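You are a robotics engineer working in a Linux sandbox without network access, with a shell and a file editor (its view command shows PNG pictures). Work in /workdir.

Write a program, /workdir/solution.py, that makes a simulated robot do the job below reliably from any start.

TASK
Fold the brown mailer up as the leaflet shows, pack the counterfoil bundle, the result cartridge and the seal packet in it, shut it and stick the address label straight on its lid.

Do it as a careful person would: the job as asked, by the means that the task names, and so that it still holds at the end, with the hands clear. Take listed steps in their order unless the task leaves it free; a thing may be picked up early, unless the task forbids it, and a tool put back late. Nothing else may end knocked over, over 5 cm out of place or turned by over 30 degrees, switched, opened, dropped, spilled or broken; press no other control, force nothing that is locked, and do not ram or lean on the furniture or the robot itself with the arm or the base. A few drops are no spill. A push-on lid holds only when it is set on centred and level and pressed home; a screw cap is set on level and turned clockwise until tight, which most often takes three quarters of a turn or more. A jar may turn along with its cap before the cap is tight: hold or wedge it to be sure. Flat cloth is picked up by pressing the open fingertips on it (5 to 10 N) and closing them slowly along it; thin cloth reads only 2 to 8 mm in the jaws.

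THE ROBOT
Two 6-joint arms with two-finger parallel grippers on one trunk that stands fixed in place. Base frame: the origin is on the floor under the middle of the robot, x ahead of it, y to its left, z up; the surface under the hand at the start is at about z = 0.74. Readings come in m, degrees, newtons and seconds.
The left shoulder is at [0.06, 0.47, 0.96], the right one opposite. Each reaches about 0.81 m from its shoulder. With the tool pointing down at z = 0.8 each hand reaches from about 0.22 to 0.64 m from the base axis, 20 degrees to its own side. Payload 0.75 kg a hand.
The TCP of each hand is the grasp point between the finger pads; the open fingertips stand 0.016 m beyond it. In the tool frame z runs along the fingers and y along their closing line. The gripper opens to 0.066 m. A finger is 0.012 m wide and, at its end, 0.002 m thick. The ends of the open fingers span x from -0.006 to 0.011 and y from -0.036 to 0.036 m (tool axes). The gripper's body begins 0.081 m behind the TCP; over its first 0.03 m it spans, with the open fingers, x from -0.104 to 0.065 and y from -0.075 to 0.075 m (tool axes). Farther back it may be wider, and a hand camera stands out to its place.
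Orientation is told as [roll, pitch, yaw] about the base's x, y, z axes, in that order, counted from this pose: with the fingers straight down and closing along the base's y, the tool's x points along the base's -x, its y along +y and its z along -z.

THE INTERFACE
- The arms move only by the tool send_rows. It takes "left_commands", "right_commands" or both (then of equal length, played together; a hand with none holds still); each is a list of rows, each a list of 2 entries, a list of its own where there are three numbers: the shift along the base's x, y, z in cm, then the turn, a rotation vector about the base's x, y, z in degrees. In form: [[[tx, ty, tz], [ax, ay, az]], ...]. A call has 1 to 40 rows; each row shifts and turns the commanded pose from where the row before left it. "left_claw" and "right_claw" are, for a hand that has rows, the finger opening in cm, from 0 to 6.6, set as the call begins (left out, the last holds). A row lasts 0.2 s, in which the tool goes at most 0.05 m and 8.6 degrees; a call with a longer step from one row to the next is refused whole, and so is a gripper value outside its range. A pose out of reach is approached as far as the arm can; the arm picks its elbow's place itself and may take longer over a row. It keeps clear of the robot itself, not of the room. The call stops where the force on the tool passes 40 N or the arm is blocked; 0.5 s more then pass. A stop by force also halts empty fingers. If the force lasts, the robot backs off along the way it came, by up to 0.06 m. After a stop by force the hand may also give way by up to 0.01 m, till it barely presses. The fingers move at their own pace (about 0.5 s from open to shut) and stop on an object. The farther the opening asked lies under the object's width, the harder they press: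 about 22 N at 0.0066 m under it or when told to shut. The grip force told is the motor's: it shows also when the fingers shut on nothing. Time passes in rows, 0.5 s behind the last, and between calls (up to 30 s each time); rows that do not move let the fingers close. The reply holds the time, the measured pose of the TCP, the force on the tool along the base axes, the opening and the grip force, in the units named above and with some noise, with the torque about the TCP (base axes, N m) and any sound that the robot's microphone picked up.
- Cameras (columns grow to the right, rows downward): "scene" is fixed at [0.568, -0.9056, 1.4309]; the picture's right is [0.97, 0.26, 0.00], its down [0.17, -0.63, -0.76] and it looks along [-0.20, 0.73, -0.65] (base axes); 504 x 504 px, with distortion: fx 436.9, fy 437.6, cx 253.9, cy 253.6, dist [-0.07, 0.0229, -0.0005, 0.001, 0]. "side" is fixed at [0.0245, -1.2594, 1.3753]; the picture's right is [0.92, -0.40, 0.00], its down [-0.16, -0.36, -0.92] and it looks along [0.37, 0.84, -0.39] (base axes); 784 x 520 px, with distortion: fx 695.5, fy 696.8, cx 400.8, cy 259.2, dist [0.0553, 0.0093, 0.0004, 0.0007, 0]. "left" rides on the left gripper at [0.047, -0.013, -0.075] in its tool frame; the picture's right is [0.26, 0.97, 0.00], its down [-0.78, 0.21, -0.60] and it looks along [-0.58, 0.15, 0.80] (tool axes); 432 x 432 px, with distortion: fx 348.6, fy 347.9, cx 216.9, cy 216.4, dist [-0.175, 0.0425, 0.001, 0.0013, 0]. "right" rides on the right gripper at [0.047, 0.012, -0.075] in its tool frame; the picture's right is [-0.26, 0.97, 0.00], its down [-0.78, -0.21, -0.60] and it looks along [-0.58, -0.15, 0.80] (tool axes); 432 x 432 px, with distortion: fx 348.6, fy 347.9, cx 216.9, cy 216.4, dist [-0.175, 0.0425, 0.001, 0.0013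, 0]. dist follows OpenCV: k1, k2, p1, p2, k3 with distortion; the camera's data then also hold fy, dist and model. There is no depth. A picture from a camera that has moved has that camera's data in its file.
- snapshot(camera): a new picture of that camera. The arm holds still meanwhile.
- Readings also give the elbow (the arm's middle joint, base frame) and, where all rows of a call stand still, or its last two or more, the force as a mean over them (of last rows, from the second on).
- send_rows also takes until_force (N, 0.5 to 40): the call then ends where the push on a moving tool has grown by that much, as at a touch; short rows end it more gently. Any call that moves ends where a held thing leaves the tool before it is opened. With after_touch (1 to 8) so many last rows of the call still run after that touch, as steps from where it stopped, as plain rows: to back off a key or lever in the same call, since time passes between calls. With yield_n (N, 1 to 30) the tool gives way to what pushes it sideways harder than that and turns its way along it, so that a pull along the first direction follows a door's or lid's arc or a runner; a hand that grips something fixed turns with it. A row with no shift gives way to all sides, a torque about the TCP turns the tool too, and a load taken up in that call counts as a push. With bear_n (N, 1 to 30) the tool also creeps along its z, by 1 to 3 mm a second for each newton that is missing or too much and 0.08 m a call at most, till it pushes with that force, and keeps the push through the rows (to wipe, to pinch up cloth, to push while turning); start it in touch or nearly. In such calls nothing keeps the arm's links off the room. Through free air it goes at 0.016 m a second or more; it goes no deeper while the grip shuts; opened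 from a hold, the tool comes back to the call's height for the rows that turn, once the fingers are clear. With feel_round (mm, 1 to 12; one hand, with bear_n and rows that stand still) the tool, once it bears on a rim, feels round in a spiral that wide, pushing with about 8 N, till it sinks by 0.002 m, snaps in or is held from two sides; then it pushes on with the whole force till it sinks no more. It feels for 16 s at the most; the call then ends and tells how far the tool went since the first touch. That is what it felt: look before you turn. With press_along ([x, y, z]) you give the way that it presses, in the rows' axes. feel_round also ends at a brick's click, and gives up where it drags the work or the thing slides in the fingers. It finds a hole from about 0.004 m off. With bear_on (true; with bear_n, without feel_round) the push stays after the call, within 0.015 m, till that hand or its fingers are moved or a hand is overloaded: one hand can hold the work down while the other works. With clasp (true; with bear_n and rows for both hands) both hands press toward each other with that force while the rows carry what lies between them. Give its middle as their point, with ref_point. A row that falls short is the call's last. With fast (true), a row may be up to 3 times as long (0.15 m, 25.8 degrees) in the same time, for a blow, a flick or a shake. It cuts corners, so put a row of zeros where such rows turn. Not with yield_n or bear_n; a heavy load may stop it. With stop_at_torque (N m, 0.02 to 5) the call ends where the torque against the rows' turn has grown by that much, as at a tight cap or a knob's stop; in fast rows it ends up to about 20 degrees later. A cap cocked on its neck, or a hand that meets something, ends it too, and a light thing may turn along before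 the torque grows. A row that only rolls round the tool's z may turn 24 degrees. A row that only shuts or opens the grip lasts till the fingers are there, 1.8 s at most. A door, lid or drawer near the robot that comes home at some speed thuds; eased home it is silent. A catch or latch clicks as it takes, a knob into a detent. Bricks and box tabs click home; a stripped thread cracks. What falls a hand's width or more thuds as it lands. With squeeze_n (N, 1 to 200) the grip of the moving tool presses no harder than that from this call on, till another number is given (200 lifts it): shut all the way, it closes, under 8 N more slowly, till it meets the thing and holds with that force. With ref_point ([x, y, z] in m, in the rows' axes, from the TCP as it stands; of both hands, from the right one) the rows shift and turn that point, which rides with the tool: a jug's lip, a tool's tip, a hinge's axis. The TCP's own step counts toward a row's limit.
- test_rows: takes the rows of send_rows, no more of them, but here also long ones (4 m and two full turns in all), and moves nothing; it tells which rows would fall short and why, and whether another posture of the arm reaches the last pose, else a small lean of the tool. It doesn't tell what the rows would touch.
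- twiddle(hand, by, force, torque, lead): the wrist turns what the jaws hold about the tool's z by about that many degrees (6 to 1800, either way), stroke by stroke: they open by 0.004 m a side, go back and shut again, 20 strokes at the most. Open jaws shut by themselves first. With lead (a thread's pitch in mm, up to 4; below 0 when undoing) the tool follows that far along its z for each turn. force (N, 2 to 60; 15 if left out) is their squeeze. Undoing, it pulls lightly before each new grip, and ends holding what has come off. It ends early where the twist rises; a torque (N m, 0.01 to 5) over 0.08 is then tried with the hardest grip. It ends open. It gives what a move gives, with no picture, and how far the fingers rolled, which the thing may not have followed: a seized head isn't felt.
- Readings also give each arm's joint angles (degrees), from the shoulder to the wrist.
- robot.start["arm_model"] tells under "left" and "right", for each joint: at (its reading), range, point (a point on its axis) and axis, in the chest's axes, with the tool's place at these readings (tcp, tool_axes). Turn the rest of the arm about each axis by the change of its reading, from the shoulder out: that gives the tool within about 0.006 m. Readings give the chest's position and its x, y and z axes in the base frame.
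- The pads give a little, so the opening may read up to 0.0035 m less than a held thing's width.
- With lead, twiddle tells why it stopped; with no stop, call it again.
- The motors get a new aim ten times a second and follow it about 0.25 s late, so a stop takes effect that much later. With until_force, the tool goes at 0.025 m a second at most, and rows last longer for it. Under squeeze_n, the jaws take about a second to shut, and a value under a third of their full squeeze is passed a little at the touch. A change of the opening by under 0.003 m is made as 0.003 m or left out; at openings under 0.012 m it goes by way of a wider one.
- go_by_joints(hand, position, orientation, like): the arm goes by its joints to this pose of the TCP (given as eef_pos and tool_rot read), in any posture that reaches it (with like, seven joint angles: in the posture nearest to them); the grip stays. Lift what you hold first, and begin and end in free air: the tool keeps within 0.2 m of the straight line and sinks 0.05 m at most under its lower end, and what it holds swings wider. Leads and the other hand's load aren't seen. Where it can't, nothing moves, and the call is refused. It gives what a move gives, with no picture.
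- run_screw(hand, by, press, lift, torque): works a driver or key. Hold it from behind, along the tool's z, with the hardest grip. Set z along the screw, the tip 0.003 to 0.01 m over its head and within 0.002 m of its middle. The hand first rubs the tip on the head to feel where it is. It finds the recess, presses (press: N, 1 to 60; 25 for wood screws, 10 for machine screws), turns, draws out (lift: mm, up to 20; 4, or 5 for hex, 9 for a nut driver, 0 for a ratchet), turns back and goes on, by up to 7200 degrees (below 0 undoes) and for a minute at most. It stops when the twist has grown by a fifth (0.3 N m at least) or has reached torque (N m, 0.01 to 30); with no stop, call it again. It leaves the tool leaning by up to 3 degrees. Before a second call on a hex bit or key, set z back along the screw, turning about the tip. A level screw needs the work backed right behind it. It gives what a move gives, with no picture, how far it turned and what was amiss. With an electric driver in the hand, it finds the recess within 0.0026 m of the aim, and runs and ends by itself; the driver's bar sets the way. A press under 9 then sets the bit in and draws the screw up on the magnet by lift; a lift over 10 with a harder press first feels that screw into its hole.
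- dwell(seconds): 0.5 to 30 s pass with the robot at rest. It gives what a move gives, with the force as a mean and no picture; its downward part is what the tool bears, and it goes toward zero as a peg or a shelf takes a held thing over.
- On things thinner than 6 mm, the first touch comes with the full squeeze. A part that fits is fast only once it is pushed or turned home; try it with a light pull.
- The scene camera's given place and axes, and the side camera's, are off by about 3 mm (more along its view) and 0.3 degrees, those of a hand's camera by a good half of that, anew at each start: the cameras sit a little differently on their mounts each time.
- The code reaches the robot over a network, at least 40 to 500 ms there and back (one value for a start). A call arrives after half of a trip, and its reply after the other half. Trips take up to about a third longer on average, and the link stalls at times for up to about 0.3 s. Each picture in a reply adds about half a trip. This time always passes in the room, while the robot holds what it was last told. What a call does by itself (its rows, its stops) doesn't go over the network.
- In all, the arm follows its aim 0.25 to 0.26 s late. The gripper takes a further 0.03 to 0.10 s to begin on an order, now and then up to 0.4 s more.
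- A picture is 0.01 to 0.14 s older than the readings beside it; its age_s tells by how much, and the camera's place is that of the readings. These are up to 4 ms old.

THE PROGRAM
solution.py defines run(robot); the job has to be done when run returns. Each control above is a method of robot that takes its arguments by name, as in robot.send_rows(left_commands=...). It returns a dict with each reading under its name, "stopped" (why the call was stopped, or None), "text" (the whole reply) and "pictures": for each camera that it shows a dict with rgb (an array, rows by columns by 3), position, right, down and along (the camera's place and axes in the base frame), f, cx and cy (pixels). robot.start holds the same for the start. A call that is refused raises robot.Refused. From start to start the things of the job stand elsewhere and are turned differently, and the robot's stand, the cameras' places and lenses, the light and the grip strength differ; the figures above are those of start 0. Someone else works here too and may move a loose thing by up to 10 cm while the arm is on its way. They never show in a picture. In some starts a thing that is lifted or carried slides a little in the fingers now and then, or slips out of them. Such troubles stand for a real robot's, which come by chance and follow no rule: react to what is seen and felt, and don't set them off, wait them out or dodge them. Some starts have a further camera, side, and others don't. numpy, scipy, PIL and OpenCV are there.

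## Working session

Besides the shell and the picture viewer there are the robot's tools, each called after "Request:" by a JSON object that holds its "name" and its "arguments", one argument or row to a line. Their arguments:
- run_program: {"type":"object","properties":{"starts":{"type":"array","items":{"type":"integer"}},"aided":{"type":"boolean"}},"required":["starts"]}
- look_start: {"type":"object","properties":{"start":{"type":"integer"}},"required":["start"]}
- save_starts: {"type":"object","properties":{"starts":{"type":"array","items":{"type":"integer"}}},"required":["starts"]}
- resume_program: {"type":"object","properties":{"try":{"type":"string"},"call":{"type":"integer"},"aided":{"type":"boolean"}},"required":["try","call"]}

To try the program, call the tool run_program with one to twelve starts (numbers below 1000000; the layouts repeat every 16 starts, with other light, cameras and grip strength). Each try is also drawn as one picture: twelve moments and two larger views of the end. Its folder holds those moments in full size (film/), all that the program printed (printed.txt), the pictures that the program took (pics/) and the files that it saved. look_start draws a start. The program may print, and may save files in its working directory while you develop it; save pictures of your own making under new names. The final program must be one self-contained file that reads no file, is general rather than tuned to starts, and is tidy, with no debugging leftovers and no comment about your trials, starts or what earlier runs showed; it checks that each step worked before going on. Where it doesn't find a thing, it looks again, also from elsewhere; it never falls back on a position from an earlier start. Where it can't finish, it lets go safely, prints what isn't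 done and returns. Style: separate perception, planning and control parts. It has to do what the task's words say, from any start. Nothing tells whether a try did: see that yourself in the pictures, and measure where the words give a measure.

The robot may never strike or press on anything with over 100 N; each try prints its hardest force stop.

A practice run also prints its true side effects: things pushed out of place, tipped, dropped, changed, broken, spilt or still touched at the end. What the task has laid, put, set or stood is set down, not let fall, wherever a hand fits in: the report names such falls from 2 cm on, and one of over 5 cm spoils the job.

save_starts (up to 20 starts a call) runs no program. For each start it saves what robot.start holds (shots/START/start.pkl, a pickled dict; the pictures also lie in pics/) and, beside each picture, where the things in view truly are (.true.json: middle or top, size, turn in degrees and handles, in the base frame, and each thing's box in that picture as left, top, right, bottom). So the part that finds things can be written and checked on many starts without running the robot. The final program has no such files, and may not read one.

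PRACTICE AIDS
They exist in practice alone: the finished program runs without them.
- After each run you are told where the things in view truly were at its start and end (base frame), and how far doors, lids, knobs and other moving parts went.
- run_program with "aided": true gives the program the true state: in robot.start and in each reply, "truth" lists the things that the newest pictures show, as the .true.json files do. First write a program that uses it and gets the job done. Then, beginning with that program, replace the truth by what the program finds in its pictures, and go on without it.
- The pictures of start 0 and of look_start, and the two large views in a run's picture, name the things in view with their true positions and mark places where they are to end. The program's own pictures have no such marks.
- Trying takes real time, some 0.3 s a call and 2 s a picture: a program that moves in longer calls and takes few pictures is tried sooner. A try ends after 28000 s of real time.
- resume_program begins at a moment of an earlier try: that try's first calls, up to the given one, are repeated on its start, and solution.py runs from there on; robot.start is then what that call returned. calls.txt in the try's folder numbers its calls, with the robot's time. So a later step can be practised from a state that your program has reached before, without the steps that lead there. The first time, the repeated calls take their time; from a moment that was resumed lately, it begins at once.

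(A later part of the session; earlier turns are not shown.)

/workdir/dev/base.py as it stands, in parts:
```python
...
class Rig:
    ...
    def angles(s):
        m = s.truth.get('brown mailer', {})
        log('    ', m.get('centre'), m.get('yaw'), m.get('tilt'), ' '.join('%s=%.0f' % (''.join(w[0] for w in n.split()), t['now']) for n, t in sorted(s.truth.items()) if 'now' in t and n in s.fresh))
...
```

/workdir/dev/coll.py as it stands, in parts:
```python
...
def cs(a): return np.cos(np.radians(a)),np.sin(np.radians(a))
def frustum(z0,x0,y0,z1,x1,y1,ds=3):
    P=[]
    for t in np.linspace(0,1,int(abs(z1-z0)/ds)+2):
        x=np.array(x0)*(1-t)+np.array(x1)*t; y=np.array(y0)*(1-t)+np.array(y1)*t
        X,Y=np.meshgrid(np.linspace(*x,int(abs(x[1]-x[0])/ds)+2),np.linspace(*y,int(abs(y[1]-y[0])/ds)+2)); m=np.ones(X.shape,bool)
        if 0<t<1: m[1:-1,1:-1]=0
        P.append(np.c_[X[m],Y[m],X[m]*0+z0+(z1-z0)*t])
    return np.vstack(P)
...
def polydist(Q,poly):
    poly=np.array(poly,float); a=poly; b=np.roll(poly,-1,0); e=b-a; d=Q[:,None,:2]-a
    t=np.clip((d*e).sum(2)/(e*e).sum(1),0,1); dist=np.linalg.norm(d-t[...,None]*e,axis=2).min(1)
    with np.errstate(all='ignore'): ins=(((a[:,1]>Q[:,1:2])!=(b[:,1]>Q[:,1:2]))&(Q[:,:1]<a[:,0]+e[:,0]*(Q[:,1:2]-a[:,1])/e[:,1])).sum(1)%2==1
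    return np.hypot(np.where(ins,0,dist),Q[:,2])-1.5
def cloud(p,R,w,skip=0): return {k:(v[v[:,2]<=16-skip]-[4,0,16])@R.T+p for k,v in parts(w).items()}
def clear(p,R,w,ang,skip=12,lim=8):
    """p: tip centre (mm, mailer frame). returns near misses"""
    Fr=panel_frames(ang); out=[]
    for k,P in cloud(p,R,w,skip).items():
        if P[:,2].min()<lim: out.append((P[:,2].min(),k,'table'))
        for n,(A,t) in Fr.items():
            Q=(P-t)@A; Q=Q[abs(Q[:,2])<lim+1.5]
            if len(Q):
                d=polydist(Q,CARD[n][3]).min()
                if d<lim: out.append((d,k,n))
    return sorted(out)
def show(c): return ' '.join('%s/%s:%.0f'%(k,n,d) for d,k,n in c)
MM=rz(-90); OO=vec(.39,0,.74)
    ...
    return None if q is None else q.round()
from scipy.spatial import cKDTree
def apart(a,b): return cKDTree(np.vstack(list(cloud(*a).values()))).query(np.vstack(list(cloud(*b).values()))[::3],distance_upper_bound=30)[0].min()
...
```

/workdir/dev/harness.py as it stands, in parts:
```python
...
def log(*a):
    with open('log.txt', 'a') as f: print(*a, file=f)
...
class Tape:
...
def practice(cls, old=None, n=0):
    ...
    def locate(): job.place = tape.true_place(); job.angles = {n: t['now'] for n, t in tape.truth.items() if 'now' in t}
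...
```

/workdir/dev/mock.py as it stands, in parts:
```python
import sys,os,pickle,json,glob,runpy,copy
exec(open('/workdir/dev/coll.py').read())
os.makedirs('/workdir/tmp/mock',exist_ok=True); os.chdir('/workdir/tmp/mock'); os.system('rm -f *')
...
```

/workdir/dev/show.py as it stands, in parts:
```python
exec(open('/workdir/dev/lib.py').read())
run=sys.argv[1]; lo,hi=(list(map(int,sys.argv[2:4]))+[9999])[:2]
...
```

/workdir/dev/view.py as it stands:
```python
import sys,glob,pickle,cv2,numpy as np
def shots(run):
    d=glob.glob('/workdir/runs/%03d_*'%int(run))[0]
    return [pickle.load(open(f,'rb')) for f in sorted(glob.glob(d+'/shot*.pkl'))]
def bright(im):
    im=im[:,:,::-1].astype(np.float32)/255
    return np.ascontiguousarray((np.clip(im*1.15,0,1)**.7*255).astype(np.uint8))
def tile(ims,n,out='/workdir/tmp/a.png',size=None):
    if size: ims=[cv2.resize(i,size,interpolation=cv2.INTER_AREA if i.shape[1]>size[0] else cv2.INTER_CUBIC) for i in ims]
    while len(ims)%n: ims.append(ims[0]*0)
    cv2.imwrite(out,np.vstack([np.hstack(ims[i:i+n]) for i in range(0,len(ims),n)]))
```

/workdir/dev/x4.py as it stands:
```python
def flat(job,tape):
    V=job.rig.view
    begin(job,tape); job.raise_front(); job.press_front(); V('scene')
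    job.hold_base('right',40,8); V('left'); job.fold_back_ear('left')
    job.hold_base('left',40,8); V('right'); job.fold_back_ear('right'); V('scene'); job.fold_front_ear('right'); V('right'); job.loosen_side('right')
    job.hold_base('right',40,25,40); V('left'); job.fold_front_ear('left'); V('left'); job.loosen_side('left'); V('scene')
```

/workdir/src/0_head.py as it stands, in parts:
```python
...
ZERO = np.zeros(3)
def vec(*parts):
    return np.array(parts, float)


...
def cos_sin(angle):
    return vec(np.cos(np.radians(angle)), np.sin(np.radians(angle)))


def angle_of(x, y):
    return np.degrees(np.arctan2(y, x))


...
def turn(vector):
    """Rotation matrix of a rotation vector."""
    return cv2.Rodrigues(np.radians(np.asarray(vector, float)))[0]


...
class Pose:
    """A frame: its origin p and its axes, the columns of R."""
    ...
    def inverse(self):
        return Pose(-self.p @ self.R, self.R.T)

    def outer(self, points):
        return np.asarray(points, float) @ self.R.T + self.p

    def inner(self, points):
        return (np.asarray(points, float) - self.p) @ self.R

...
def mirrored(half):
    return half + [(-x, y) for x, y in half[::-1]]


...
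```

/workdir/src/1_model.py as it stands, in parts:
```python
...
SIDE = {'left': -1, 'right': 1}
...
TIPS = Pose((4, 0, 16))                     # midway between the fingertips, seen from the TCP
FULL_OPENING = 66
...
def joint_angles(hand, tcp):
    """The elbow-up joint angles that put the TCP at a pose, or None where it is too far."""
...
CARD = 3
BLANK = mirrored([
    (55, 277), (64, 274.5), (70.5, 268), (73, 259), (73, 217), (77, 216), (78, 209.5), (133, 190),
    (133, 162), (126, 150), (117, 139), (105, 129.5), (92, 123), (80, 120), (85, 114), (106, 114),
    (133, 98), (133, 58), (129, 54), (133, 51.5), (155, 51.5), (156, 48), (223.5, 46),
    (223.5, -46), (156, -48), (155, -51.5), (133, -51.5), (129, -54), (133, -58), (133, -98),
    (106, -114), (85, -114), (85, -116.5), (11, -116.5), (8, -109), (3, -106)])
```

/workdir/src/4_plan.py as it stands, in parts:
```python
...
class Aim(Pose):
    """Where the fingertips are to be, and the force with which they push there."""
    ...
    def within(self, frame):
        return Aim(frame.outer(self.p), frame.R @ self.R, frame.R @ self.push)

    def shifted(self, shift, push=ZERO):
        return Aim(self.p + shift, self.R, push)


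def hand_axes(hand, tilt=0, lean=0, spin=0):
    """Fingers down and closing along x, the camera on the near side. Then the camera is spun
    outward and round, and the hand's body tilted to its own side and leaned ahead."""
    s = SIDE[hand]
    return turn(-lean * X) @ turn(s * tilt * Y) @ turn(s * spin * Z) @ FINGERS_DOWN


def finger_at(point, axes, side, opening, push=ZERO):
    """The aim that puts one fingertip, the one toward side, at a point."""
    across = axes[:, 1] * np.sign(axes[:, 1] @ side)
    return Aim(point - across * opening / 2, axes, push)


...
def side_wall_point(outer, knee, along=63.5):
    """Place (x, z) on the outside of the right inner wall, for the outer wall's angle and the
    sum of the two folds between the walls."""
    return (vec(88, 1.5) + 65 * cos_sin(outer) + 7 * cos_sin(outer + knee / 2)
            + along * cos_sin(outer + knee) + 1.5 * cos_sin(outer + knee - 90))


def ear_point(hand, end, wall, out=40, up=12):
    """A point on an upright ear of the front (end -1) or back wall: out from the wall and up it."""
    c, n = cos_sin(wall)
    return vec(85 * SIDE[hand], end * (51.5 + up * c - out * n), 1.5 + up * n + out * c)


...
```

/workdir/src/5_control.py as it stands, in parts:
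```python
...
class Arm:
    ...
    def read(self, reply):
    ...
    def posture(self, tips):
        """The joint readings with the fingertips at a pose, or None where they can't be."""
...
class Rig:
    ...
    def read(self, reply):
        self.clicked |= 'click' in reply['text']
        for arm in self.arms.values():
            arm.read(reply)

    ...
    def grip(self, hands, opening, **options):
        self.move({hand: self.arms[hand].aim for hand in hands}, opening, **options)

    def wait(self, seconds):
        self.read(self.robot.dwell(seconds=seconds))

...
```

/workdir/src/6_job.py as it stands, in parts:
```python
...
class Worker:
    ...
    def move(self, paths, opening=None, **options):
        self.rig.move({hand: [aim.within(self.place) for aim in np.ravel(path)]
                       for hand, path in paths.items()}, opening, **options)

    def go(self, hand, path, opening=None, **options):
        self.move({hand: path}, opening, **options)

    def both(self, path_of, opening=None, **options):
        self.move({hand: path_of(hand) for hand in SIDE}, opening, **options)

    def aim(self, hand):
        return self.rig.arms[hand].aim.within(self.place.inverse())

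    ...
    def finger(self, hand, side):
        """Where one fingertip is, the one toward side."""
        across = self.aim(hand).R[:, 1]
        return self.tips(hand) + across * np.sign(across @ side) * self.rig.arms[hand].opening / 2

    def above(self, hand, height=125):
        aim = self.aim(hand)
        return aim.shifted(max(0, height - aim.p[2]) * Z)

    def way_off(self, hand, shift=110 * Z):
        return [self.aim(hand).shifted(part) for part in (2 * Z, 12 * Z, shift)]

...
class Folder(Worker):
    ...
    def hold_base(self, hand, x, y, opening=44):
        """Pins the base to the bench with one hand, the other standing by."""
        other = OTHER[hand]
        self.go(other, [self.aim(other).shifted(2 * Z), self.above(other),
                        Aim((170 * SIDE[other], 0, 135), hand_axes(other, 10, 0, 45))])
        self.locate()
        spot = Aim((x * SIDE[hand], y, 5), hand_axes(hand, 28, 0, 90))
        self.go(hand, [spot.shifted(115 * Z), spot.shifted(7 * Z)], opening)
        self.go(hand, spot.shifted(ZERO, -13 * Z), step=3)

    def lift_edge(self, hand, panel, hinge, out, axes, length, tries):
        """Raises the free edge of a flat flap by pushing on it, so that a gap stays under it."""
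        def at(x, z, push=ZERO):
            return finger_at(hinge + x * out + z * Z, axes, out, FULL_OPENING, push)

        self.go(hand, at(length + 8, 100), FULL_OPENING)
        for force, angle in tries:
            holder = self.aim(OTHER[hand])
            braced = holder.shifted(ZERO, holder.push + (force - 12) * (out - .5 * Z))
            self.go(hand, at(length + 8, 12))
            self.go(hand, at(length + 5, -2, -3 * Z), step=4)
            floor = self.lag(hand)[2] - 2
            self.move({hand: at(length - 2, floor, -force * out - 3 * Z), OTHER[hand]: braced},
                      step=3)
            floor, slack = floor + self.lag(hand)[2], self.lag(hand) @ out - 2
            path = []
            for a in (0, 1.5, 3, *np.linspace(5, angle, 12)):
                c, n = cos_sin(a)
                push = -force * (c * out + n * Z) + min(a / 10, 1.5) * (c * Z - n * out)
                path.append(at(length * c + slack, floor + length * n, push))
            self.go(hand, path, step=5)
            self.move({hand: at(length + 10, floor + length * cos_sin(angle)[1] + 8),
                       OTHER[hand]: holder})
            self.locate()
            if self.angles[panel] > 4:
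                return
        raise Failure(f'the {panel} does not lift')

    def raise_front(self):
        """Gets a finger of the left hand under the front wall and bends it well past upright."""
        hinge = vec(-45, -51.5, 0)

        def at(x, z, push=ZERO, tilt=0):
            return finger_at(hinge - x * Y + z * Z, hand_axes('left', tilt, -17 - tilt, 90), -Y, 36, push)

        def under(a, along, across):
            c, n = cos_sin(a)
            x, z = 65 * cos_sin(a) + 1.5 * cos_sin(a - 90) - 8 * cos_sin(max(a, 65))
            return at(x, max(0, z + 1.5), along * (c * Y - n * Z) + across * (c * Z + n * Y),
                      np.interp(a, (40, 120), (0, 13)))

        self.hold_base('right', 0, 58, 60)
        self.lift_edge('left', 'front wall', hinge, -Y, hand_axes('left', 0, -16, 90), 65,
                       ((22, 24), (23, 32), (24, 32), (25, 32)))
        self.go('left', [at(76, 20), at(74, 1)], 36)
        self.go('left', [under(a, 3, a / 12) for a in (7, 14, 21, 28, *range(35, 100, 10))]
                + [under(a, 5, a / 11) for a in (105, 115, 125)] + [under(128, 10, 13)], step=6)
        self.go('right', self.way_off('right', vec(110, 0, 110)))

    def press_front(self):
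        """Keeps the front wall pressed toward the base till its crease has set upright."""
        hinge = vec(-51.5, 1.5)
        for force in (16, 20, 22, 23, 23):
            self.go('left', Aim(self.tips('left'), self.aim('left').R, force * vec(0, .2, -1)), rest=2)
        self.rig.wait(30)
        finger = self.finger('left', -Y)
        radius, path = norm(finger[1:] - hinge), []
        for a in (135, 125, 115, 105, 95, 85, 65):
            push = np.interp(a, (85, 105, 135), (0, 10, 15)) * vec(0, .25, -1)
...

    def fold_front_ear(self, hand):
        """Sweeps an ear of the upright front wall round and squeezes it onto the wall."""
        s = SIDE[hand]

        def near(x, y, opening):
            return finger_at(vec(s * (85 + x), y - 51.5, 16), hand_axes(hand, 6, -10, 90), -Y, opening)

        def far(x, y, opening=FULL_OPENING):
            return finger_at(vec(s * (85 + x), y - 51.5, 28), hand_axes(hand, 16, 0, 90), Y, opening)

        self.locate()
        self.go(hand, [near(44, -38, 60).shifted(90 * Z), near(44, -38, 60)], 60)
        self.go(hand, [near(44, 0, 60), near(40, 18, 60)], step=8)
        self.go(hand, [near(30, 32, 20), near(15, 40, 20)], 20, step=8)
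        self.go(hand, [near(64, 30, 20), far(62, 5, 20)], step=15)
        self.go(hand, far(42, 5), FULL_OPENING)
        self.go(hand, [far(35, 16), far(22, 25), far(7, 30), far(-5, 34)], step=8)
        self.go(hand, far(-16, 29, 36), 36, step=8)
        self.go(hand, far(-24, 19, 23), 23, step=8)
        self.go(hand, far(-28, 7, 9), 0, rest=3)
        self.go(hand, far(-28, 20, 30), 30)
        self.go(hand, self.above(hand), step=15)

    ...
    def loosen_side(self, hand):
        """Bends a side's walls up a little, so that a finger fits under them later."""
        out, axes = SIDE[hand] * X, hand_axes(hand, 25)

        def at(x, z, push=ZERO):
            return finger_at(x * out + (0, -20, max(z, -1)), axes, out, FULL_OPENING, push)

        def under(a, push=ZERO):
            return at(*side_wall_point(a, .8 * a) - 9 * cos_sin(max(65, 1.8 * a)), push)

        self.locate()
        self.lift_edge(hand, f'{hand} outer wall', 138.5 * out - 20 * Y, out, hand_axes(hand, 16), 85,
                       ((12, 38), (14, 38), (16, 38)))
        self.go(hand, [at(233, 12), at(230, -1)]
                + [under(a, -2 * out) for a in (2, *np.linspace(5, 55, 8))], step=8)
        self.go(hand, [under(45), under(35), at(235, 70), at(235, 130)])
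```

```bash
cd /workdir
python3 - <<'EOF'
s=open('src/1_model.py').read().rstrip('\n')+'\n'
s+='''Panel = namedtuple('Panel', 'parent hinge out outline')  # as it lies in the flat blank


def list_panels():
    def across(parent, y, half):
        return Panel(parent, y * Y, np.sign(y) * Y, mirrored(half))

    panels = {
        'base': across(None, 0, [(88, 51.5), (88, -51.5)]),
        'front wall': across('base', -51.5, [(85, -51.5), (85, -116.5), (11, -116.5), (6, -107)]),
        'back wall': across('base', 51.5, [(85, 116.5), (85, 51.5)]),
        'lid': across('back wall', 116.5, [(77, 216.3), (77, 116.5)]),
        'tuck flap': across('lid', 216.3, BLANK[:4] + [(73, 216.3)])}
    for side, s in SIDE.items():
        for name, parent, outline in (
                ('front ear', 'front wall',
                 [(85, -54), (129, -54), (133, -58), (133, -98), (106, -114), (85, -114)]),
                ('back ear', 'back wall',
                 [(85, 114), (106, 114), (133, 98), (133, 58), (129, 54), (85, 54)]),
                ('lid wing', 'lid', [(77, 209.8), *BLANK[7:13], (77, 119.5)]),
                ('outer wall', 'base', [(88, 51.5), (153, 51.5), (153, -51.5), (88, -51.5)]),
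                ('wall top', f'{side} outer wall', [(153, 48), (160, 48), (160, -48), (153, -48)]),
                ('inner wall', f'{side} wall top', [(160, 48), (223.5, 46), (223.5, -46), (160, -48)])):
            panels[f'{side} {name}'] = Panel(parent, s * outline[0][0] * X, s * X,
                                             [(s * x, y) for x, y in outline[::s]])
    return panels


PANELS = list_panels()


def panel_poses(angles):
    """For each panel, the pose that takes it from the flat blank to where these folds put it."""
    poses = {None: Pose(CARD / 2 * Z)}
    for name, (parent, hinge, out, _) in PANELS.items():
        fold = turn(vec(out[1], -out[0], 0) * angles.get(name, 0))
        poses[name] = poses[parent] * Pose(hinge - fold @ hinge, fold)
    return poses


'''
open('src/1_model.py','w').write(s)
s=open('src/6_job.py').read()
s=s.replace("if self.angles[panel] > 4:","if panel_poses(self.angles)[panel].outer(hinge + length * out)[2] > 5.5:")
s=s.replace("f'{hand} outer wall', 138.5","f'{hand} inner wall', 138.5")
a=s.index("    def raise_front"); b=s.index("    def fold_front_ear")
s=s[:a]+'''    def raise_front(self):
        """Bends the front wall far over and keeps it so, till its crease has set upright."""
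        hinge = vec(-45, -51.5, 0)

        def at(x, z, push=ZERO, part=0):
            axes = hand_axes('left', 12 * part, -17 - 20 * part, 90)
            return finger_at(hinge - x * Y + z * Z, axes, -Y, 36, push)

        def under(a, force):
            c, n = cos_sin(a)
            x, z = 65 * cos_sin(a) + 1.5 * cos_sin(a - 90) - 8 * cos_sin(max(a, 65))
            return at(x, max(0, z + 1.5), 3 * (c * Y - n * Z) + force * (c * Z + n * Y),
                      np.interp(a, (40, 130), (0, 1)))

        def wall():
            _, y, z = self.finger('left', -Y) - hinge
            return angle_of(-y, z - 1.5) + 1.5

        self.hold_base('right', 0, 58, 60)
        self.lift_edge('left', 'front wall', hinge, -Y, hand_axes('left', 0, -16, 90), 65,
                       ((22, 28), (23, 34), (24, 34), (25, 34)))
        self.go('left', [at(76, 20), at(74, 1)], 36)
        self.go('left', [under(a, a / 11) for a in (7, 14, 21, 28, *range(35, 136, 10))], step=6)
        for force in (17, 21, 22, 23, 23):
            self.go('left', under(wall(), force), rest=2)
        self.rig.wait(30)
        self.go('left', [under(a, max(0, a - 90) / 4) for a in range(135, 60, -10)], step=10)
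        self.go('left', self.above('left'))

'''+s[b:]
s=s.replace("hand_axes(hand, 6, -10, 90)","hand_axes(hand, 10, -10, 90)")
s=s.replace('''        self.go(other, [self.aim(other).shifted(2 * Z), self.above(other),
                        Aim((170 * SIDE[other], 0, 135), hand_axes(other, 10, 0, 45))])
''','''        self.both(lambda each: [self.aim(each).shifted(2 * Z), self.above(each)])
        self.go(other, Aim((170 * SIDE[other], 0, 135), hand_axes(other, 10, 0, 45)))
''')
open('src/6_job.py','w').write(s)
EOF
sed -i "s/ job.press_front();//; s/'left',40,8/'left',50,10/" dev/x4.py
cat > dev/x5.py <<'EOF'
@practice(Folder)
def run(job,tape):
    flat(job,tape); V=job.rig.view
    job.both(lambda h:[job.aim(h).shifted(2*Z),job.above(h)]); job.both(lambda h:[Aim((140*SIDE[h],20,140),hand_axes(h,0,0,c)) for c in (90,180)],66); V('left'); V('right')
EOF
./build x2 x4 x5; python3 dev/mock.py
```

```text
near platform 40 left 20
hands near 52 5 dummy dummy
hands near 84 8 dummy dummy
hands near 88 10 dummy dummy
hands near 89 6 dummy dummy
hands near 109 5 dummy dummy
mock ok 132 calls 278 s
```

```bash
cd /workdir && cat > dev/cl.py <<'EOF'
exec(open('/workdir/dev/lib.py').read())
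_s=open('/workdir/dev/coll.py').read(); exec(_s[_s.index('def frustum'):_s.index('def clear')]); exec(_s[_s.index('from scipy.spatial import cKD'):])
def clear(a,w,ang,skip=0,lim=8,ignore=()):
    out=[]; Fr=panel_poses(ang)
    for k,P in cloud(a.p,a.R,w,skip).items():
        if P[:,2].min()<lim: out.append((P[:,2].min(),k,'table'))
        for n,pn in PANELS.items():
            if n in ignore and k[0]=='f': continue
            Q=Fr[n].inner(P); Q=Q[abs(Q[:,2])<lim+1.5]
            if len(Q):
                d=polydist(Q,pn.outline).min()
                if d<lim: out.append((d,k,''.join(w[0] for w in n.split())))
    return sorted(out)
def show(c): return ' '.join('%s/%s:%.0f'%(k,n,d) for d,k,n in c)
def qs(h,a,place=Pose.flat(0,403,0)):
    q=joint_angles(h,place*a*TIPS.inverse()); return None if q is None else q.round().astype(int)
def A(**k):
    names={''.join(w[0] for w in n.split()):n for n in PANELS}; return {names[a]:v for a,v in k.items()}
EOF
cat > tmp/g1.py <<'EOF'
exec(open('/workdir/dev/cl.py').read())
for u,v in ((40,12),(38,25),(35,40),(30,30)):
  print(u,v)
  for bw in (0,30,45,60,70,80,90):
    ang=A(fw=88,rfe=90,lfe=90,rbe=90,lbe=90,bw=bw,row=25,rwt=10,riw=4); o=''
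    for l in range(-45,30,5):
        a=Aim(ear_point('right',1,bw,u,v),hand_axes('right',0,l,180)); c=clear(a,3,ang,ignore=['right back ear']); q=qs('right',a)
        ok=q is not None and q[2]>22 and 6<q[4]<122 and abs(q[5])<173 and abs(q[3])<173
        o+='%5s'%('x' if not ok else ('%d'%l if not c or c[0][0]>3 else c[0][2]))
    print('  %2d'%bw,o)
EOF
python3 tmp/g1.py
```

```text
40 12
   0   -45  -40  -35  -30  -25  -20  -15  -10   -5    0    5   10   15    x    x
  30   rfe  -40  -35  -30  -25  -20  -15  -10   -5    0    5   10   15   20    x
  45   rfe  rfe  -35  -30  -25  -20  -15  -10   -5    0    5   10   15   20   25
  60    fw  rfe  rfe  rfe  rfe  rfe  -15  -10   -5    0    5   10    l    l    l
  70    fw   fw  rfe  rfe  rfe  rfe  rfe  rfe   -5    0    l    l    l  rlw    l
  80    fw   fw   fw  rfe  rfe  rfe  rfe  rfe    l    l    l    l    l   tf   tf
  90   rfe  rfe   fw   fw  rfe  rfe    l    l    l  rfe    l   tf   tf   tf    l
38 25
   0   rfe   fw  -35  -30  -25  -20  -15  -10   -5    0    5   10    x    x    x
  30   -45  -40  -35  -30  -25  -20  -15  -10   -5    0    5   10   15    x    x
  45   -45  -40  -35  -30  -25  -20  -15  -10   -5    0    5   10   15   20    x
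  60   rfe  rfe  -35  -30  -25  -20  -15  -10   -5    0    5   10    l    l    l
  70   rfe  rfe  rfe  rfe  -25  -20  -15  -10   -5    0    l    l    l    l   tf
  80    fw  rfe  rfe  rfe  rfe  rfe  rfe  -10    l    l    l    l   tf    l   tf
  90    fw   fw  rfe  rfe  rfe  rfe    l    l    l    l   tf    l   tf  rlw    l
35 40
   0   rfe  rfe   fw  -30  -25  -20  -15  -10   -5    0    5    x    x    x    x
  30   -45  -40  -35  -30  -25  -20  -15  -10   -5    0    5   10    x    x    x
  45   -45  -40  -35  -30  -25  -20  -15  -10   -5    0    5   10   15    x    x
  60   -45  -40  -35  -30  -25  -20  -15  -10   -5    0    5    l    l    l    x
  70   -45  -40  -35  -30  -25  -20  -15  -10   -5    l    l    l    l    l   tf
  80   rfe  -40  -35  -30  -25  -20  -15    l    l    l    l    l   tf  rlw   tf
  90   rfe  rfe  rfe  rfe  rfe    l    l    l    l    l   tf    l   tf   tf   tf
30 30
   0   rfe  rfe   fw  -30  -25  -20  -15  -10   -5    0    5   10    x    x    x
  30   -45  -40  -35  -30  -25  -20  -15  -10   -5    0    5   10   15    x    x
  45   -45  -40  -35  -30  -25  -20  -15  -10   -5    0    5   10   15    x    x
  60   rfe  -40  -35  -30  -25  -20  -15  -10   -5    0    5    l    l    l    x
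  70   rfe  rfe  -35  -30  -25  -20  -15  -10   -5    l    l    l    l   tf    x
  80   rfe  rfe  rfe  rfe  -25  -20  -15    l    l    l    l  rlw   tf   tf    l
  90    fw  rfe  rfe  rfe  rfe    l    l    l    l  rlw   tf   tf    l   tf    l
```

Request:
{"name": "run_program", "arguments": {
  "starts": [3],
  "aided": true
}}

```text
start 3: the program ran to its end; ended at 88 s after 53 calls; force stops 1, the hardest at 40 N; side effects: returns box is still touched; returns box front is still touched; returns box back is still touched; picture: runs/050_start3/film.png
truly, at the start (base frame, m): brown mailer middle [0.337, -0.001, 0.741], turned -89.0 degrees; counterfoil bundle middle [0.413, 0.277, 0.748], turned 15.0 degrees; brown mailer inside top [0.341, -0.001, 0.743], turned -89.0 degrees; result cartridge middle [0.472, 0.382, 0.748], turned -10.0 degrees; seal packet middle [0.528, 0.241, 0.748], turned 38.0 degrees; address label middle [0.43, -0.353, 0.815], turned -99.0 degrees; brown mailer left inner wall middle [0.334, 0.191, 0.741], turned to -0.0 degrees (shut 90.0, open 0.0); brown mailer right front ear middle [0.255, -0.11, 0.741], turned to -0.0 degrees (shut 90.0, open 0.0); brown mailer front wall middle [0.253, -0.002, 0.741], turned to -0.0 degrees (shut 90.0, open 0.0); brown mailer right outer wall middle [0.338, -0.122, 0.741], turned to -0.0 degrees (shut 90.0, open 0.0); brown mailer left wall top middle [0.335, 0.156, 0.741], turned to -0.0 degrees (shut 90.0, open 0.0); brown mailer right wall top middle [0.338, -0.158, 0.741], turned to -0.0 degrees (shut 90.0, open 0.0); brown mailer right inner wall middle [0.339, -0.193, 0.741], turned to -0.0 degrees (shut 90.0, open 0.0); brown mailer right back ear middle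 [0.42, -0.108, 0.741], turned to 0.0 degrees (shut 90.0, open 0.0); brown mailer left outer wall middle [0.335, 0.12, 0.741], turned to -0.0 degrees (shut 90.0, open 0.0); brown mailer left back ear middle [0.418, 0.107, 0.741], turned to 0.0 degrees (shut 90.0, open 0.0)
truly, at the end (base frame, m): brown mailer middle [0.401, 0.001, 0.741], turned -90.0 degrees; counterfoil bundle middle [0.413, 0.277, 0.748], turned 15.0 degrees; brown mailer inside top [0.405, 0.001, 0.743], turned -90.0 degrees; result cartridge middle [0.472, 0.382, 0.748], turned -10.0 degrees; seal packet middle [0.528, 0.241, 0.748], turned 38.0 degrees; address label middle [0.43, -0.353, 0.815], turned -99.0 degrees; brown mailer back wall middle [0.485, 0.001, 0.741], turned to 0.0 degrees (shut 90.0, open 0.0); brown mailer left front ear middle [0.371, 0.091, 0.773], turned to -76.0 degrees (shut 90.0, open 0.0); brown mailer front wall middle [0.38, 0.001, 0.752], turned to 160.1 degrees (shut 90.0, open 0.0); brown mailer left outer wall middle [0.4, 0.122, 0.742], turned to 0.1 degrees (shut 90.0, open 0.0); brown mailer right back ear middle [0.484, -0.106, 0.742], turned to 0.1 degrees (shut 90.0, open 0.0); brown mailer left back ear middle [0.483, 0.109, 0.742], turned to 0.1 degrees (shut 90.0, open 0.0); brown mailer lid middle [0.568, 0.002, 0.742], turned to 0.0 degrees (shut 90.0, open 0.0); brown mailer left wall top middle [0.4, 0.158, 0.742], turned to 0.1 degrees (shut 90.0, open 0.0); brown mailer right front ear middle [0.372, -0.09, 0.773], turned to -76.0 degrees (shut 90.0, open 0.0); brown mailer right outer wall middle [0.402, -0.12, 0.742], turned to 0.1 degrees (shut 90.0, open 0.0)
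truly, parts that move: brown mailer left inner wall turns from 90 (shut) to 0 (open) degrees: -0 at the start, -0 to -0 on the way, 0 at the end; brown mailer right front ear turns from 90 (shut) to 0 (open) degrees: -0 at the start, -78.9 to -0 on the way, -76 at the end; brown mailer front wall turns from 90 (shut) to 0 (open) degrees: -0 at the start, -0 to 161.9 on the way, 160.1 at the end; brown mailer right outer wall turns from 90 (shut) to 0 (open) degrees: -0 at the start, -0 to 0.2 on the way, 0.1 at the end; brown mailer left wall top turns from 90 (shut) to 0 (open) degrees: -0 at the start, -0 to 0.1 on the way, 0.1 at the end; brown mailer right wall top turns from 90 (shut) to 0 (open) degrees: -0 at the start, -0 to 0.1 on the way, 0.1 at the end; brown mailer right inner wall turns from 90 (shut) to 0 (open) degrees: -0 at the start, -0 to -0 on the way, 0 at the end; brown mailer right back ear turns from 90 (shut) to 0 (open) degrees: 0 at the start, 0 to 0.1 on the way, 0.1 at the end
```

```bash
cd /workdir && ./lg | tail -n +18| cut -c1-170 | grep -v '| $' | grep -v bend_ear | sed 's/|R.*w[0-9]* |/|/' | grep -v 'lift_edge.*| box'; ls runs | tail -1
```

```text
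34 hold_base | box=3,400,1
39 lift_edge |L -64,-41,38 e-20,35,-2 F-1,1,-4 w66 | fw=2
44 lift_edge |L -46,-76,37 e-1,-4,-9 F2,-10,-4 w66 | fw=27 box=3,401,1
45 lift_edge |L -44,-96,54 e-1,1,1 F7,2,-3 w66 | fw=8 box=3,401,0
47 raise_fro |L -50,-1,46 e-5,-3,-7 F1,-3,10 w36 | fw=138 lfe=-4 rfe=-4
48 raise_fro |L -50,3,43 e-5,-2,-8 F-3,-6,13 w35 | fw=144 lfe=-19 rfe=-19
49 raise_fro |L -50,6,38 e-5,-3,-9 F-3,-7,16 w35 | fw=150 lfe=-37 rfe=-37
50 raise_fro |L -50,9,31 e-5,-2,-11 F0,-4,14 w34 | fw=160 lfe=-72 rfe=-72
51 raise_fro |L -50,10,29 e-5,-5,-5 F-13,-14,31 w34 | fw=162 lfe=-79 rfe=-79
52 raise_fro |L -50,9,31 e-5,-6,-1 F-4,-4,8 w35 | fw=160 lfe=-77 rfe=-77 box=3,402,0
   !! ['stopped in row 3 (left hand): the force on the tool passed its limit at 40 N (the readings are from after the ']
^^^^^^^^^^^^^^^^^^^^^^^^^^^^^^^^^^^^^^^^^^^^^^^^^^
  File "solution.py", line 696, in move
    raise Stopped(reply['stopped'] or 'a move fell short')
<run_path>.Stopped: stopped in row 3 (left hand): the force on the tool passed its limit at 40 N (the readings are from after the stop); the commanded pose is now the mea

050_start3
```

```bash
cd /workdir
python3 - <<'EOF'
s=open('src/6_job.py').read()
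s=s.replace('''        for force in (17, 21, 22, 23, 23):
            self.go('left', under(wall(), force), rest=2)
''','''        for force in (15, 16, 17, 18, 19, 20, 21):
            if wall() < 146:
                self.go('left', under(wall(), force), rest=2)
        log('wall', wall())
''')
s=s.rstrip('\n')+'''

    def raise_back(self):
        """Turns the back wall up by its pinched ears. The left hand ends holding it upright."""
        def low(hand, wall, lean, force=0):
            return Aim(ear_point(hand, wall, 40, 12), hand_axes(hand, 0, lean, 180), -force * Z)

        def high(wall, lean, force=0):
            return Aim(ear_point('left', wall, 30, 44), hand_axes('left', 0, lean, 180), -force * Z)

        self.both(lambda hand: [self.aim(hand).shifted(2 * Z), self.above(hand)])
        self.both(lambda hand: [Aim((140 * SIDE[hand], 20, 140), hand_axes(hand, 0, 0, spin))
                                for spin in (90, 180)], FULL_OPENING)
        self.locate()
        self.both(lambda hand: [low(hand, 0, 10).shifted(70 * Z), low(hand, 0, 10)], 26)
        self.rig.grip(SIDE, 0)
        self.both(lambda hand: [low(hand, wall, 10 - .97 * wall, 2 + wall / 7)
                                for wall in range(5, 46, 5)], step=3, twist=3)
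        self.move({'left': low('left', 45, -33), 'right': low('right', 45, -33, 13)})
        self.rig.grip(['left'], 16)
        self.go('left', high(45, 10), step=10)
        self.rig.grip(['left'], 0)
        for wall, lean in ((53, -24), (61, -13), (70, -4)):
            self.move({'left': high(wall, 55 - wall, wall / 3 - 12), 'right': low('right', wall, lean, 13)},
                      step=3, twist=3)
        self.move({'left': high(70, -15, 16), 'right': low('right', 70, -4)})
        self.rig.grip(['right'], 16)
        self.go('right', self.way_off('right', vec(0, -5, 70)) + [Aim((170, -20, 130), hand_axes('right', 10, -3, 170))])
        self.go('left', [high(79, -21, 16), high(88, -26, 16)], step=3, twist=3)

    def turned_to_reach(self, hand, aim_for):
        """The aim with the camera as far round toward the lid as the wrist allows."""
        for spin in range(180, 130, -2):
            q = self.rig.arms[hand].posture(aim_for(spin).within(self.place))
            if q is not None and -167 < q[5] < 100:
                break
        return aim_for(spin)

    def roll_side(self, hand):
        """Pushes an outer wall up, rolls the inner wall over the ears and seats its tab."""
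        s, y = SIDE[hand], -15

        def inner_finger(x, z, tilt, opening):
            return self.turned_to_reach(hand, lambda spin: finger_at(
                vec(s * x, y, z), hand_axes(hand, tilt, -3, spin), -s * X, opening))

        def poke(wall):
            knee = max(15, .3 * wall)
            x, z = side_wall_point(wall, knee) - 13 * cos_sin(max(84, wall + knee))
            return inner_finger(x + 2.5, z, 30, 16)

        def astride(x, z, force=0):
            return Aim((s * x, y, z), hand_axes(hand, 0, -3, 180), -force * Z)

        self.locate()
        self.go(hand, [inner_finger(235, 130, 30, 16), inner_finger(235, 50, 30, 16), poke(20)], 16)
        self.go(hand, [poke(wall) for wall in (30, 40, 50, 60, 70, 80, 88)], step=12)
        for knee, along, tilt, slack in ((55, 50, 30, 4), (70, 50, 30, 3), (90, 48, 30, 2), (105, 46, 26, 1),
                                         (120, 44, 21, 0), (135, 42, 16, 0), (147, 40, 11, 0), (158, 40, 7, 0)):
            x, z = side_wall_point(90, knee, along)
            opening = min(FULL_OPENING, (89.5 + slack - x) / cos_sin(tilt)[0])
            self.go(hand, inner_finger(x, z, tilt, opening), opening, step=6)
        self.go(hand, astride(76, 22), 29, step=5)
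        self.go(hand, astride(73, 9), 35, step=5)
        self.go(hand, astride(78, 9), 0, rest=3)
        self.go(hand, astride(84.5, 11), rest=3)
        for force in (8, 16, 24, 30):
            self.go(hand, astride(84.5, 11, force), rest=2)
        self.rig.grip([hand], 11)
        self.go(hand, astride(84.5, 11))
        self.rig.grip([hand], 20)
        self.go(hand, astride(84.5, 90), 40)
        self.locate()
        self.go(hand, astride(83.5, 76), 0)
        for force in (3, 8):
            self.go(hand, astride(83.5, 68, force), step=3, rest=2)
        self.go(hand, self.way_off(hand, vec(0, -10, 40)))
'''
open('src/6_job.py','w').write(s)
s=open('src/4_plan.py').read()
s=s[:s.index('def ear_point')]+'''def ear_point(hand, wall, out, up):
    """A point on an upright ear of the back wall: so far out from that wall, and so far up it."""
    c, n = cos_sin(wall)
    return vec(85 * SIDE[hand], 51.5 + up * c - out * n, 1.5 + up * n + out * c)


'''
open('src/4_plan.py','w').write(s)
EOF
cat > dev/x5.py <<'EOF'
@practice(Folder,'050_start3',47)
def run(job,tape):
    flat(job,tape); V=job.rig.view
    job.raise_back(); V('right'); V('scene'); job.roll_side('right'); V('right'); V('scene')
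EOF
./build x2 x4 x5; python3 dev/mock.py
```

```text
near platform 40 left 20
hands near 54 5 dummy dummy
hands near 86 8 dummy dummy
hands near 90 10 dummy dummy
hands near 91 6 dummy dummy
hands near 111 5 dummy dummy
hands near 159 8 rail rail
mock ok 176 calls 346 s
```

Request:
{"name": "resume_program", "arguments": {
  "try": "050_start3",
  "call": 47,
  "aided": true
}}

```text
start 3: the program ran to its end; ended at 289 s after 86 calls; force stops 0; side effects: none; picture: runs/051_start3/film.png
truly, at the start (base frame, m): brown mailer middle [0.337, -0.001, 0.741], turned -89.0 degrees; counterfoil bundle middle [0.413, 0.277, 0.748], turned 15.0 degrees; brown mailer inside top [0.341, -0.001, 0.743], turned -89.0 degrees; result cartridge middle [0.472, 0.382, 0.748], turned -10.0 degrees; seal packet middle [0.528, 0.241, 0.748], turned 38.0 degrees; address label middle [0.43, -0.353, 0.815], turned -99.0 degrees; brown mailer left inner wall middle [0.334, 0.191, 0.741], turned to -0.0 degrees (shut 90.0, open 0.0); brown mailer right front ear middle [0.255, -0.11, 0.741], turned to -0.0 degrees (shut 90.0, open 0.0); brown mailer front wall middle [0.253, -0.002, 0.741], turned to -0.0 degrees (shut 90.0, open 0.0); brown mailer right outer wall middle [0.338, -0.122, 0.741], turned to -0.0 degrees (shut 90.0, open 0.0); brown mailer left wall top middle [0.335, 0.156, 0.741], turned to -0.0 degrees (shut 90.0, open 0.0); brown mailer right wall top middle [0.338, -0.158, 0.741], turned to -0.0 degrees (shut 90.0, open 0.0); brown mailer right inner wall middle [0.339, -0.193, 0.741], turned to -0.0 degrees (shut 90.0, open 0.0); brown mailer right back ear middle [0.42, -0.108, 0.741], turned to 0.0 degrees (shut 90.0, open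 0.0); brown mailer left outer wall middle [0.335, 0.12, 0.741], turned to -0.0 degrees (shut 90.0, open 0.0); brown mailer left back ear middle [0.418, 0.107, 0.741], turned to 0.0 degrees (shut 90.0, open 0.0)
truly, at the end (base frame, m): brown mailer middle [0.402, -0.007, 0.742], turned -96.0 degrees; counterfoil bundle middle [0.413, 0.277, 0.748], turned 15.0 degrees; brown mailer inside top [0.406, -0.007, 0.743], turned -96.0 degrees; result cartridge middle [0.472, 0.382, 0.748], turned -10.0 degrees; seal packet middle [0.528, 0.241, 0.748], turned 38.0 degrees; address label middle [0.43, -0.353, 0.815], turned -99.0 degrees; brown mailer left inner wall middle [0.42, 0.169, 0.793], turned to 3.6 degrees (shut 90.0, open 0.0); brown mailer right inner wall middle [0.384, -0.184, 0.792], turned to 3.8 degrees (shut 90.0, open 0.0); brown mailer left wall top middle [0.417, 0.142, 0.771], turned to 11.0 degrees (shut 90.0, open 0.0); brown mailer right wall top middle [0.386, -0.157, 0.771], turned to 10.3 degrees (shut 90.0, open 0.0); brown mailer left front ear middle [0.382, 0.08, 0.772], turned to 91.2 degrees (shut 90.0, open 0.0); brown mailer right front ear middle [0.365, -0.089, 0.772], turned to 88.7 degrees (shut 90.0, open 0.0); brown mailer left outer wall middle [0.414, 0.11, 0.755], turned to 24.8 degrees (shut 90.0, open 0.0); brown mailer right outer wall middle [0.39, -0.124, 0.755], turned to 24.7 degrees (shut 90.0, open 0.0); brown mailer right back ear middle [0.475, -0.101, 0.764], turned to 88.4 degrees (shut 90.0, open 0.0); brown mailer left back ear middle [0.493, 0.07, 0.764], turned to 88.5 degrees (shut 90.0, open 0.0)
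truly, parts that move: brown mailer left inner wall turns from 90 (shut) to 0 (open) degrees: -0 at the start, -0 to 16.4 on the way, 3.6 at the end; brown mailer right front ear turns from 90 (shut) to 0 (open) degrees: -0 at the start, -41.4 to 172 on the way, 88.7 at the end; brown mailer front wall turns from 90 (shut) to 0 (open) degrees: -0 at the start, -0 to 150.2 on the way, 90.3 at the end; brown mailer right outer wall turns from 90 (shut) to 0 (open) degrees: -0 at the start, -0 to 59.5 on the way, 24.7 at the end; brown mailer left wall top turns from 90 (shut) to 0 (open) degrees: -0 at the start, -0 to 29.7 on the way, 11 at the end; brown mailer right wall top turns from 90 (shut) to 0 (open) degrees: -0 at the start, -0 to 27.9 on the way, 10.3 at the end; brown mailer right inner wall turns from 90 (shut) to 0 (open) degrees: -0 at the start, -0 to 16.4 on the way, 3.8 at the end; brown mailer right back ear turns from 90 (shut) to 0 (open) degrees: 0 at the start, 0 to 172 on the way, 88.4 at the end
```

```bash
cd /workdir && ./lg | cut -c1-170 | grep -v '| $' | grep -v -e bend_ear -e lift_edge -e fold_fron; ls runs | tail -1
```

```text
47 raise_fro |L -50,-1,46 e-5,-3,-7 F1,-3,10 w36 | fw=138 lfe=-4 rfe=-4 box=3,401,0
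48 raise_fro |L -50,2,43 e-5,-2,-8 F-5,-5,11 w35 | fw=143 lfe=-17 rfe=-17
49 raise_fro |L -50,5,40 e-5,-3,-7 F-7,-8,15 w35 | fw=148 lfe=-29 rfe=-29
wall 148.10557547833096
50 raise_fro | fw=150 lfe=-41 rfe=-41
51 raise_fro |L -48,-60,56 e-3,0,-4 F-6,-2,1 w36 | fw=90 lfe=-22
54 hold_base |L -44,-60,127 e1,0,2 F0,0,1 w36 |R 1,58,126 e1,1,1 F-2,2,-3 w60 | rfe=-22
72 hold_base |L -53,9,5 e-2,-1,0 F-8,-8,24 w44 | box=3,402,0
103 loosen_si |R 91,-19,130 e1,1,0 F4,-3,1 w66 | riw=12 row=60 rwt=22
104 loosen_si |R 208,-21,145 e3,-1,1 F0,0,-3 w66 | riw=4 rwt=10
105 hold_base |L -52,7,125 e-1,-1,0 F0,1,-4 w44 |R 206,-19,144 e1,0,0 F0,1,3 w66 | row=25 box=3,405,1
107 hold_base |R 41,31,12 e2,-1,0 F0,1,4 w40 | fw=93 box=3,399,-1
128 loosen_si |L -91,-20,130 e-1,0,0 F-4,-5,0 w66 | liw=12 low=59 lwt=24
129 loosen_si |L -207,-18,144 e-2,2,0 F0,0,-4 w66 | liw=4
131 raise_bac |L -206,-21,145 e-1,2,1 F0,1,2 w66 |R 29,31,126 e0,0,1 F-1,1,-4 w40 | fw=90 lwt=11 box=11,403,-6
132 raise_bac |L -140,18,141 e0,0,1 F6,7,-1 w66 |R 140,24,141 e0,0,1 F-4,3,-2 w66 | low=25 fw=91
tion.py", line 603, in way_to
    by_joint = SIDE[self.hand] * (self.reach(goal)[5] - self.aim_q[5])
                                  ~~~~~~~~~~^^^^^^
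  File "solution.py", line 595, in reach
    raise Failure(f'the {self.hand} hand cannot reach {tips.p.round()}')
<run_path>.Failure: the left hand cannot reach [-67. 475. 112.]

051_start3
```

```bash
cd /workdir && cat > tmp/g2.py <<'EOF'
exec(open('/workdir/dev/cl.py').read())
ang=A(fw=90,rfe=90,lfe=-22,rbe=90,lbe=90,row=25,rwt=10,riw=4)
s=-1
near=lambda x,y,w:(finger_at(vec(s*(85+x),y-51.5,16),hand_axes('left',10,-10,90),-Y,w),w)
far=lambda x,y,w=66:(finger_at(vec(s*(85+x),y-51.5,28),hand_axes('left',16,0,90),Y,w),w)
W=[near(40,18,60),near(15,40,20),far(-5,34),far(-24,19,23),far(-28,20,30)]
for x,y,t,l,w in ((40,25,28,0,40),(25,25,28,0,40),(30,28,20,0,30),(40,30,15,0,30),(40,45,12,0,50),(30,45,15,0,50),(35,55,14,0,60),(25,55,17,0,60)):
    a=Aim((x,y,3),hand_axes('right',t,l,90)); print((x,y,t,l,w),show(clear(a,w,ang,ignore=['base','back wall'],skip=12,lim=14)),[round(min(30,apart((a.p,a.R,w),(b.p,b.R,u)))) for b,u in W],qs('right',a,Pose.flat(0,378,0)))
EOF
python3 tmp/g2.py
```

```text
(40, 25, 28, 0, 40) f+/rfe:-1 f-/rbe:-1 rail/fw:1 rail/rfe:2 f-/table:11 f+/table:11 [23, 4, 30, 23, 25] [ 44  44  87  37  34 -74]
(25, 25, 28, 0, 40) rail/fw:0 f+/rfe:1 f-/rbe:6 rail/rfe:7 f-/table:11 f+/table:11 cam/rfe:12 cam/rbe:13 [9, 3, 30, 21, 24] [ 45  46  84  35  35 -71]
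(30, 28, 20, 0, 30) rail/fw:5 f+/rfe:9 f-/rbe:10 f-/table:13 f+/table:13 rail/rfe:13 [8, 5, 30, 18, 14] [ 47  47  78  20  42 -57]
(40, 30, 15, 0, 30) f+/rfe:5 f-/rbe:6 rail/fw:9 rail/rfe:12 [10, 7, 30, 15, 11] [ 47  48  75  14  47 -51]
(40, 45, 12, 0, 50) f+/rfe:9 f-/rbe:9 [25, 20, 30, 18, 18] [ 47  51  68  10  52 -49]
(30, 45, 15, 0, 50)  [25, 20, 30, 17, 16] [ 47  51  69  13  50 -51]
(35, 55, 14, 0, 60) f-/rbe:12 f+/rfe:13 [30, 30, 30, 22, 18] [ 46  52  66  12  52 -51]
(25, 55, 17, 0, 60)  [30, 30, 30, 20, 17] [ 46  52  67  15  50 -53]
```

```bash
cd /workdir && cat > tmp/g2.py <<'EOF'
exec(open('/workdir/dev/cl.py').read())
ang=A(fw=90,rfe=-22,lfe=-22,rbe=90)
def under(a):
    x,z=48*cos_sin(a)+1.5*cos_sin(a-90)-12*cos_sin(max(a,65)); return finger_at(vec(-85-x,74,z+1.5),hand_axes('left',25),-X,66),66
W=[under(a) for a in (90,120,150,172)]
for x,y,t,l,w in ((40,8,28,0,44),(50,10,28,0,44),(50,10,20,0,44),(60,10,15,0,44),(70,12,15,0,44),(100,5,15,0,44)):
    a=Aim((x,y,3),hand_axes('right',t,l,90)); print((x,y,t,l,w),show(clear(a,w,ang,ignore=['base','back wall','right outer wall'],skip=16,lim=14)),[round(min(30,apart((a.p,a.R,w),(b.p,b.R,u)))) for b,u in W],qs('right',a,Pose.flat(0,378,0)))
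EOF
python3 tmp/g2.py
```

```text
(40, 8, 28, 0, 44) f-/rbe:-1 rail/rfe:-0 rail/fw:0 f+/fw:10 f+/rfe:10 f-/table:13 f+/table:13 [29, 27, 18, 21] [ 46  43  91  38  32 -75]
(50, 10, 28, 0, 44) f-/rbe:-1 rail/rfe:-1 rail/fw:4 f+/fw:12 f+/rfe:12 f-/table:13 f+/table:13 [30, 25, 25, 25] [ 44  42  92  40  32 -77]
(50, 10, 20, 0, 44) f-/rbe:-1 rail/fw:5 rail/rfe:5 f+/fw:12 f+/rfe:12 [25, 18, 11, 11] [ 47  43  86  22  38 -60]
(60, 10, 15, 0, 44) f-/rbe:-0 rail/rfe:9 rail/fw:9 f+/fw:12 f+/rfe:12 [21, 17, 11, 10] [ 48  43  85  15  42 -53]
(70, 12, 15, 0, 44) f-/rbe:-1 rail/rfe:9 rail/fw:11 [25, 18, 15, 10] [ 47  42  87  16  41 -54]
(100, 5, 15, 0, 44) f+/fw:7 f+/rfe:8 f-/rbe:8 [30, 30, 30, 30] [ 45  39  94  18  38 -59]
```

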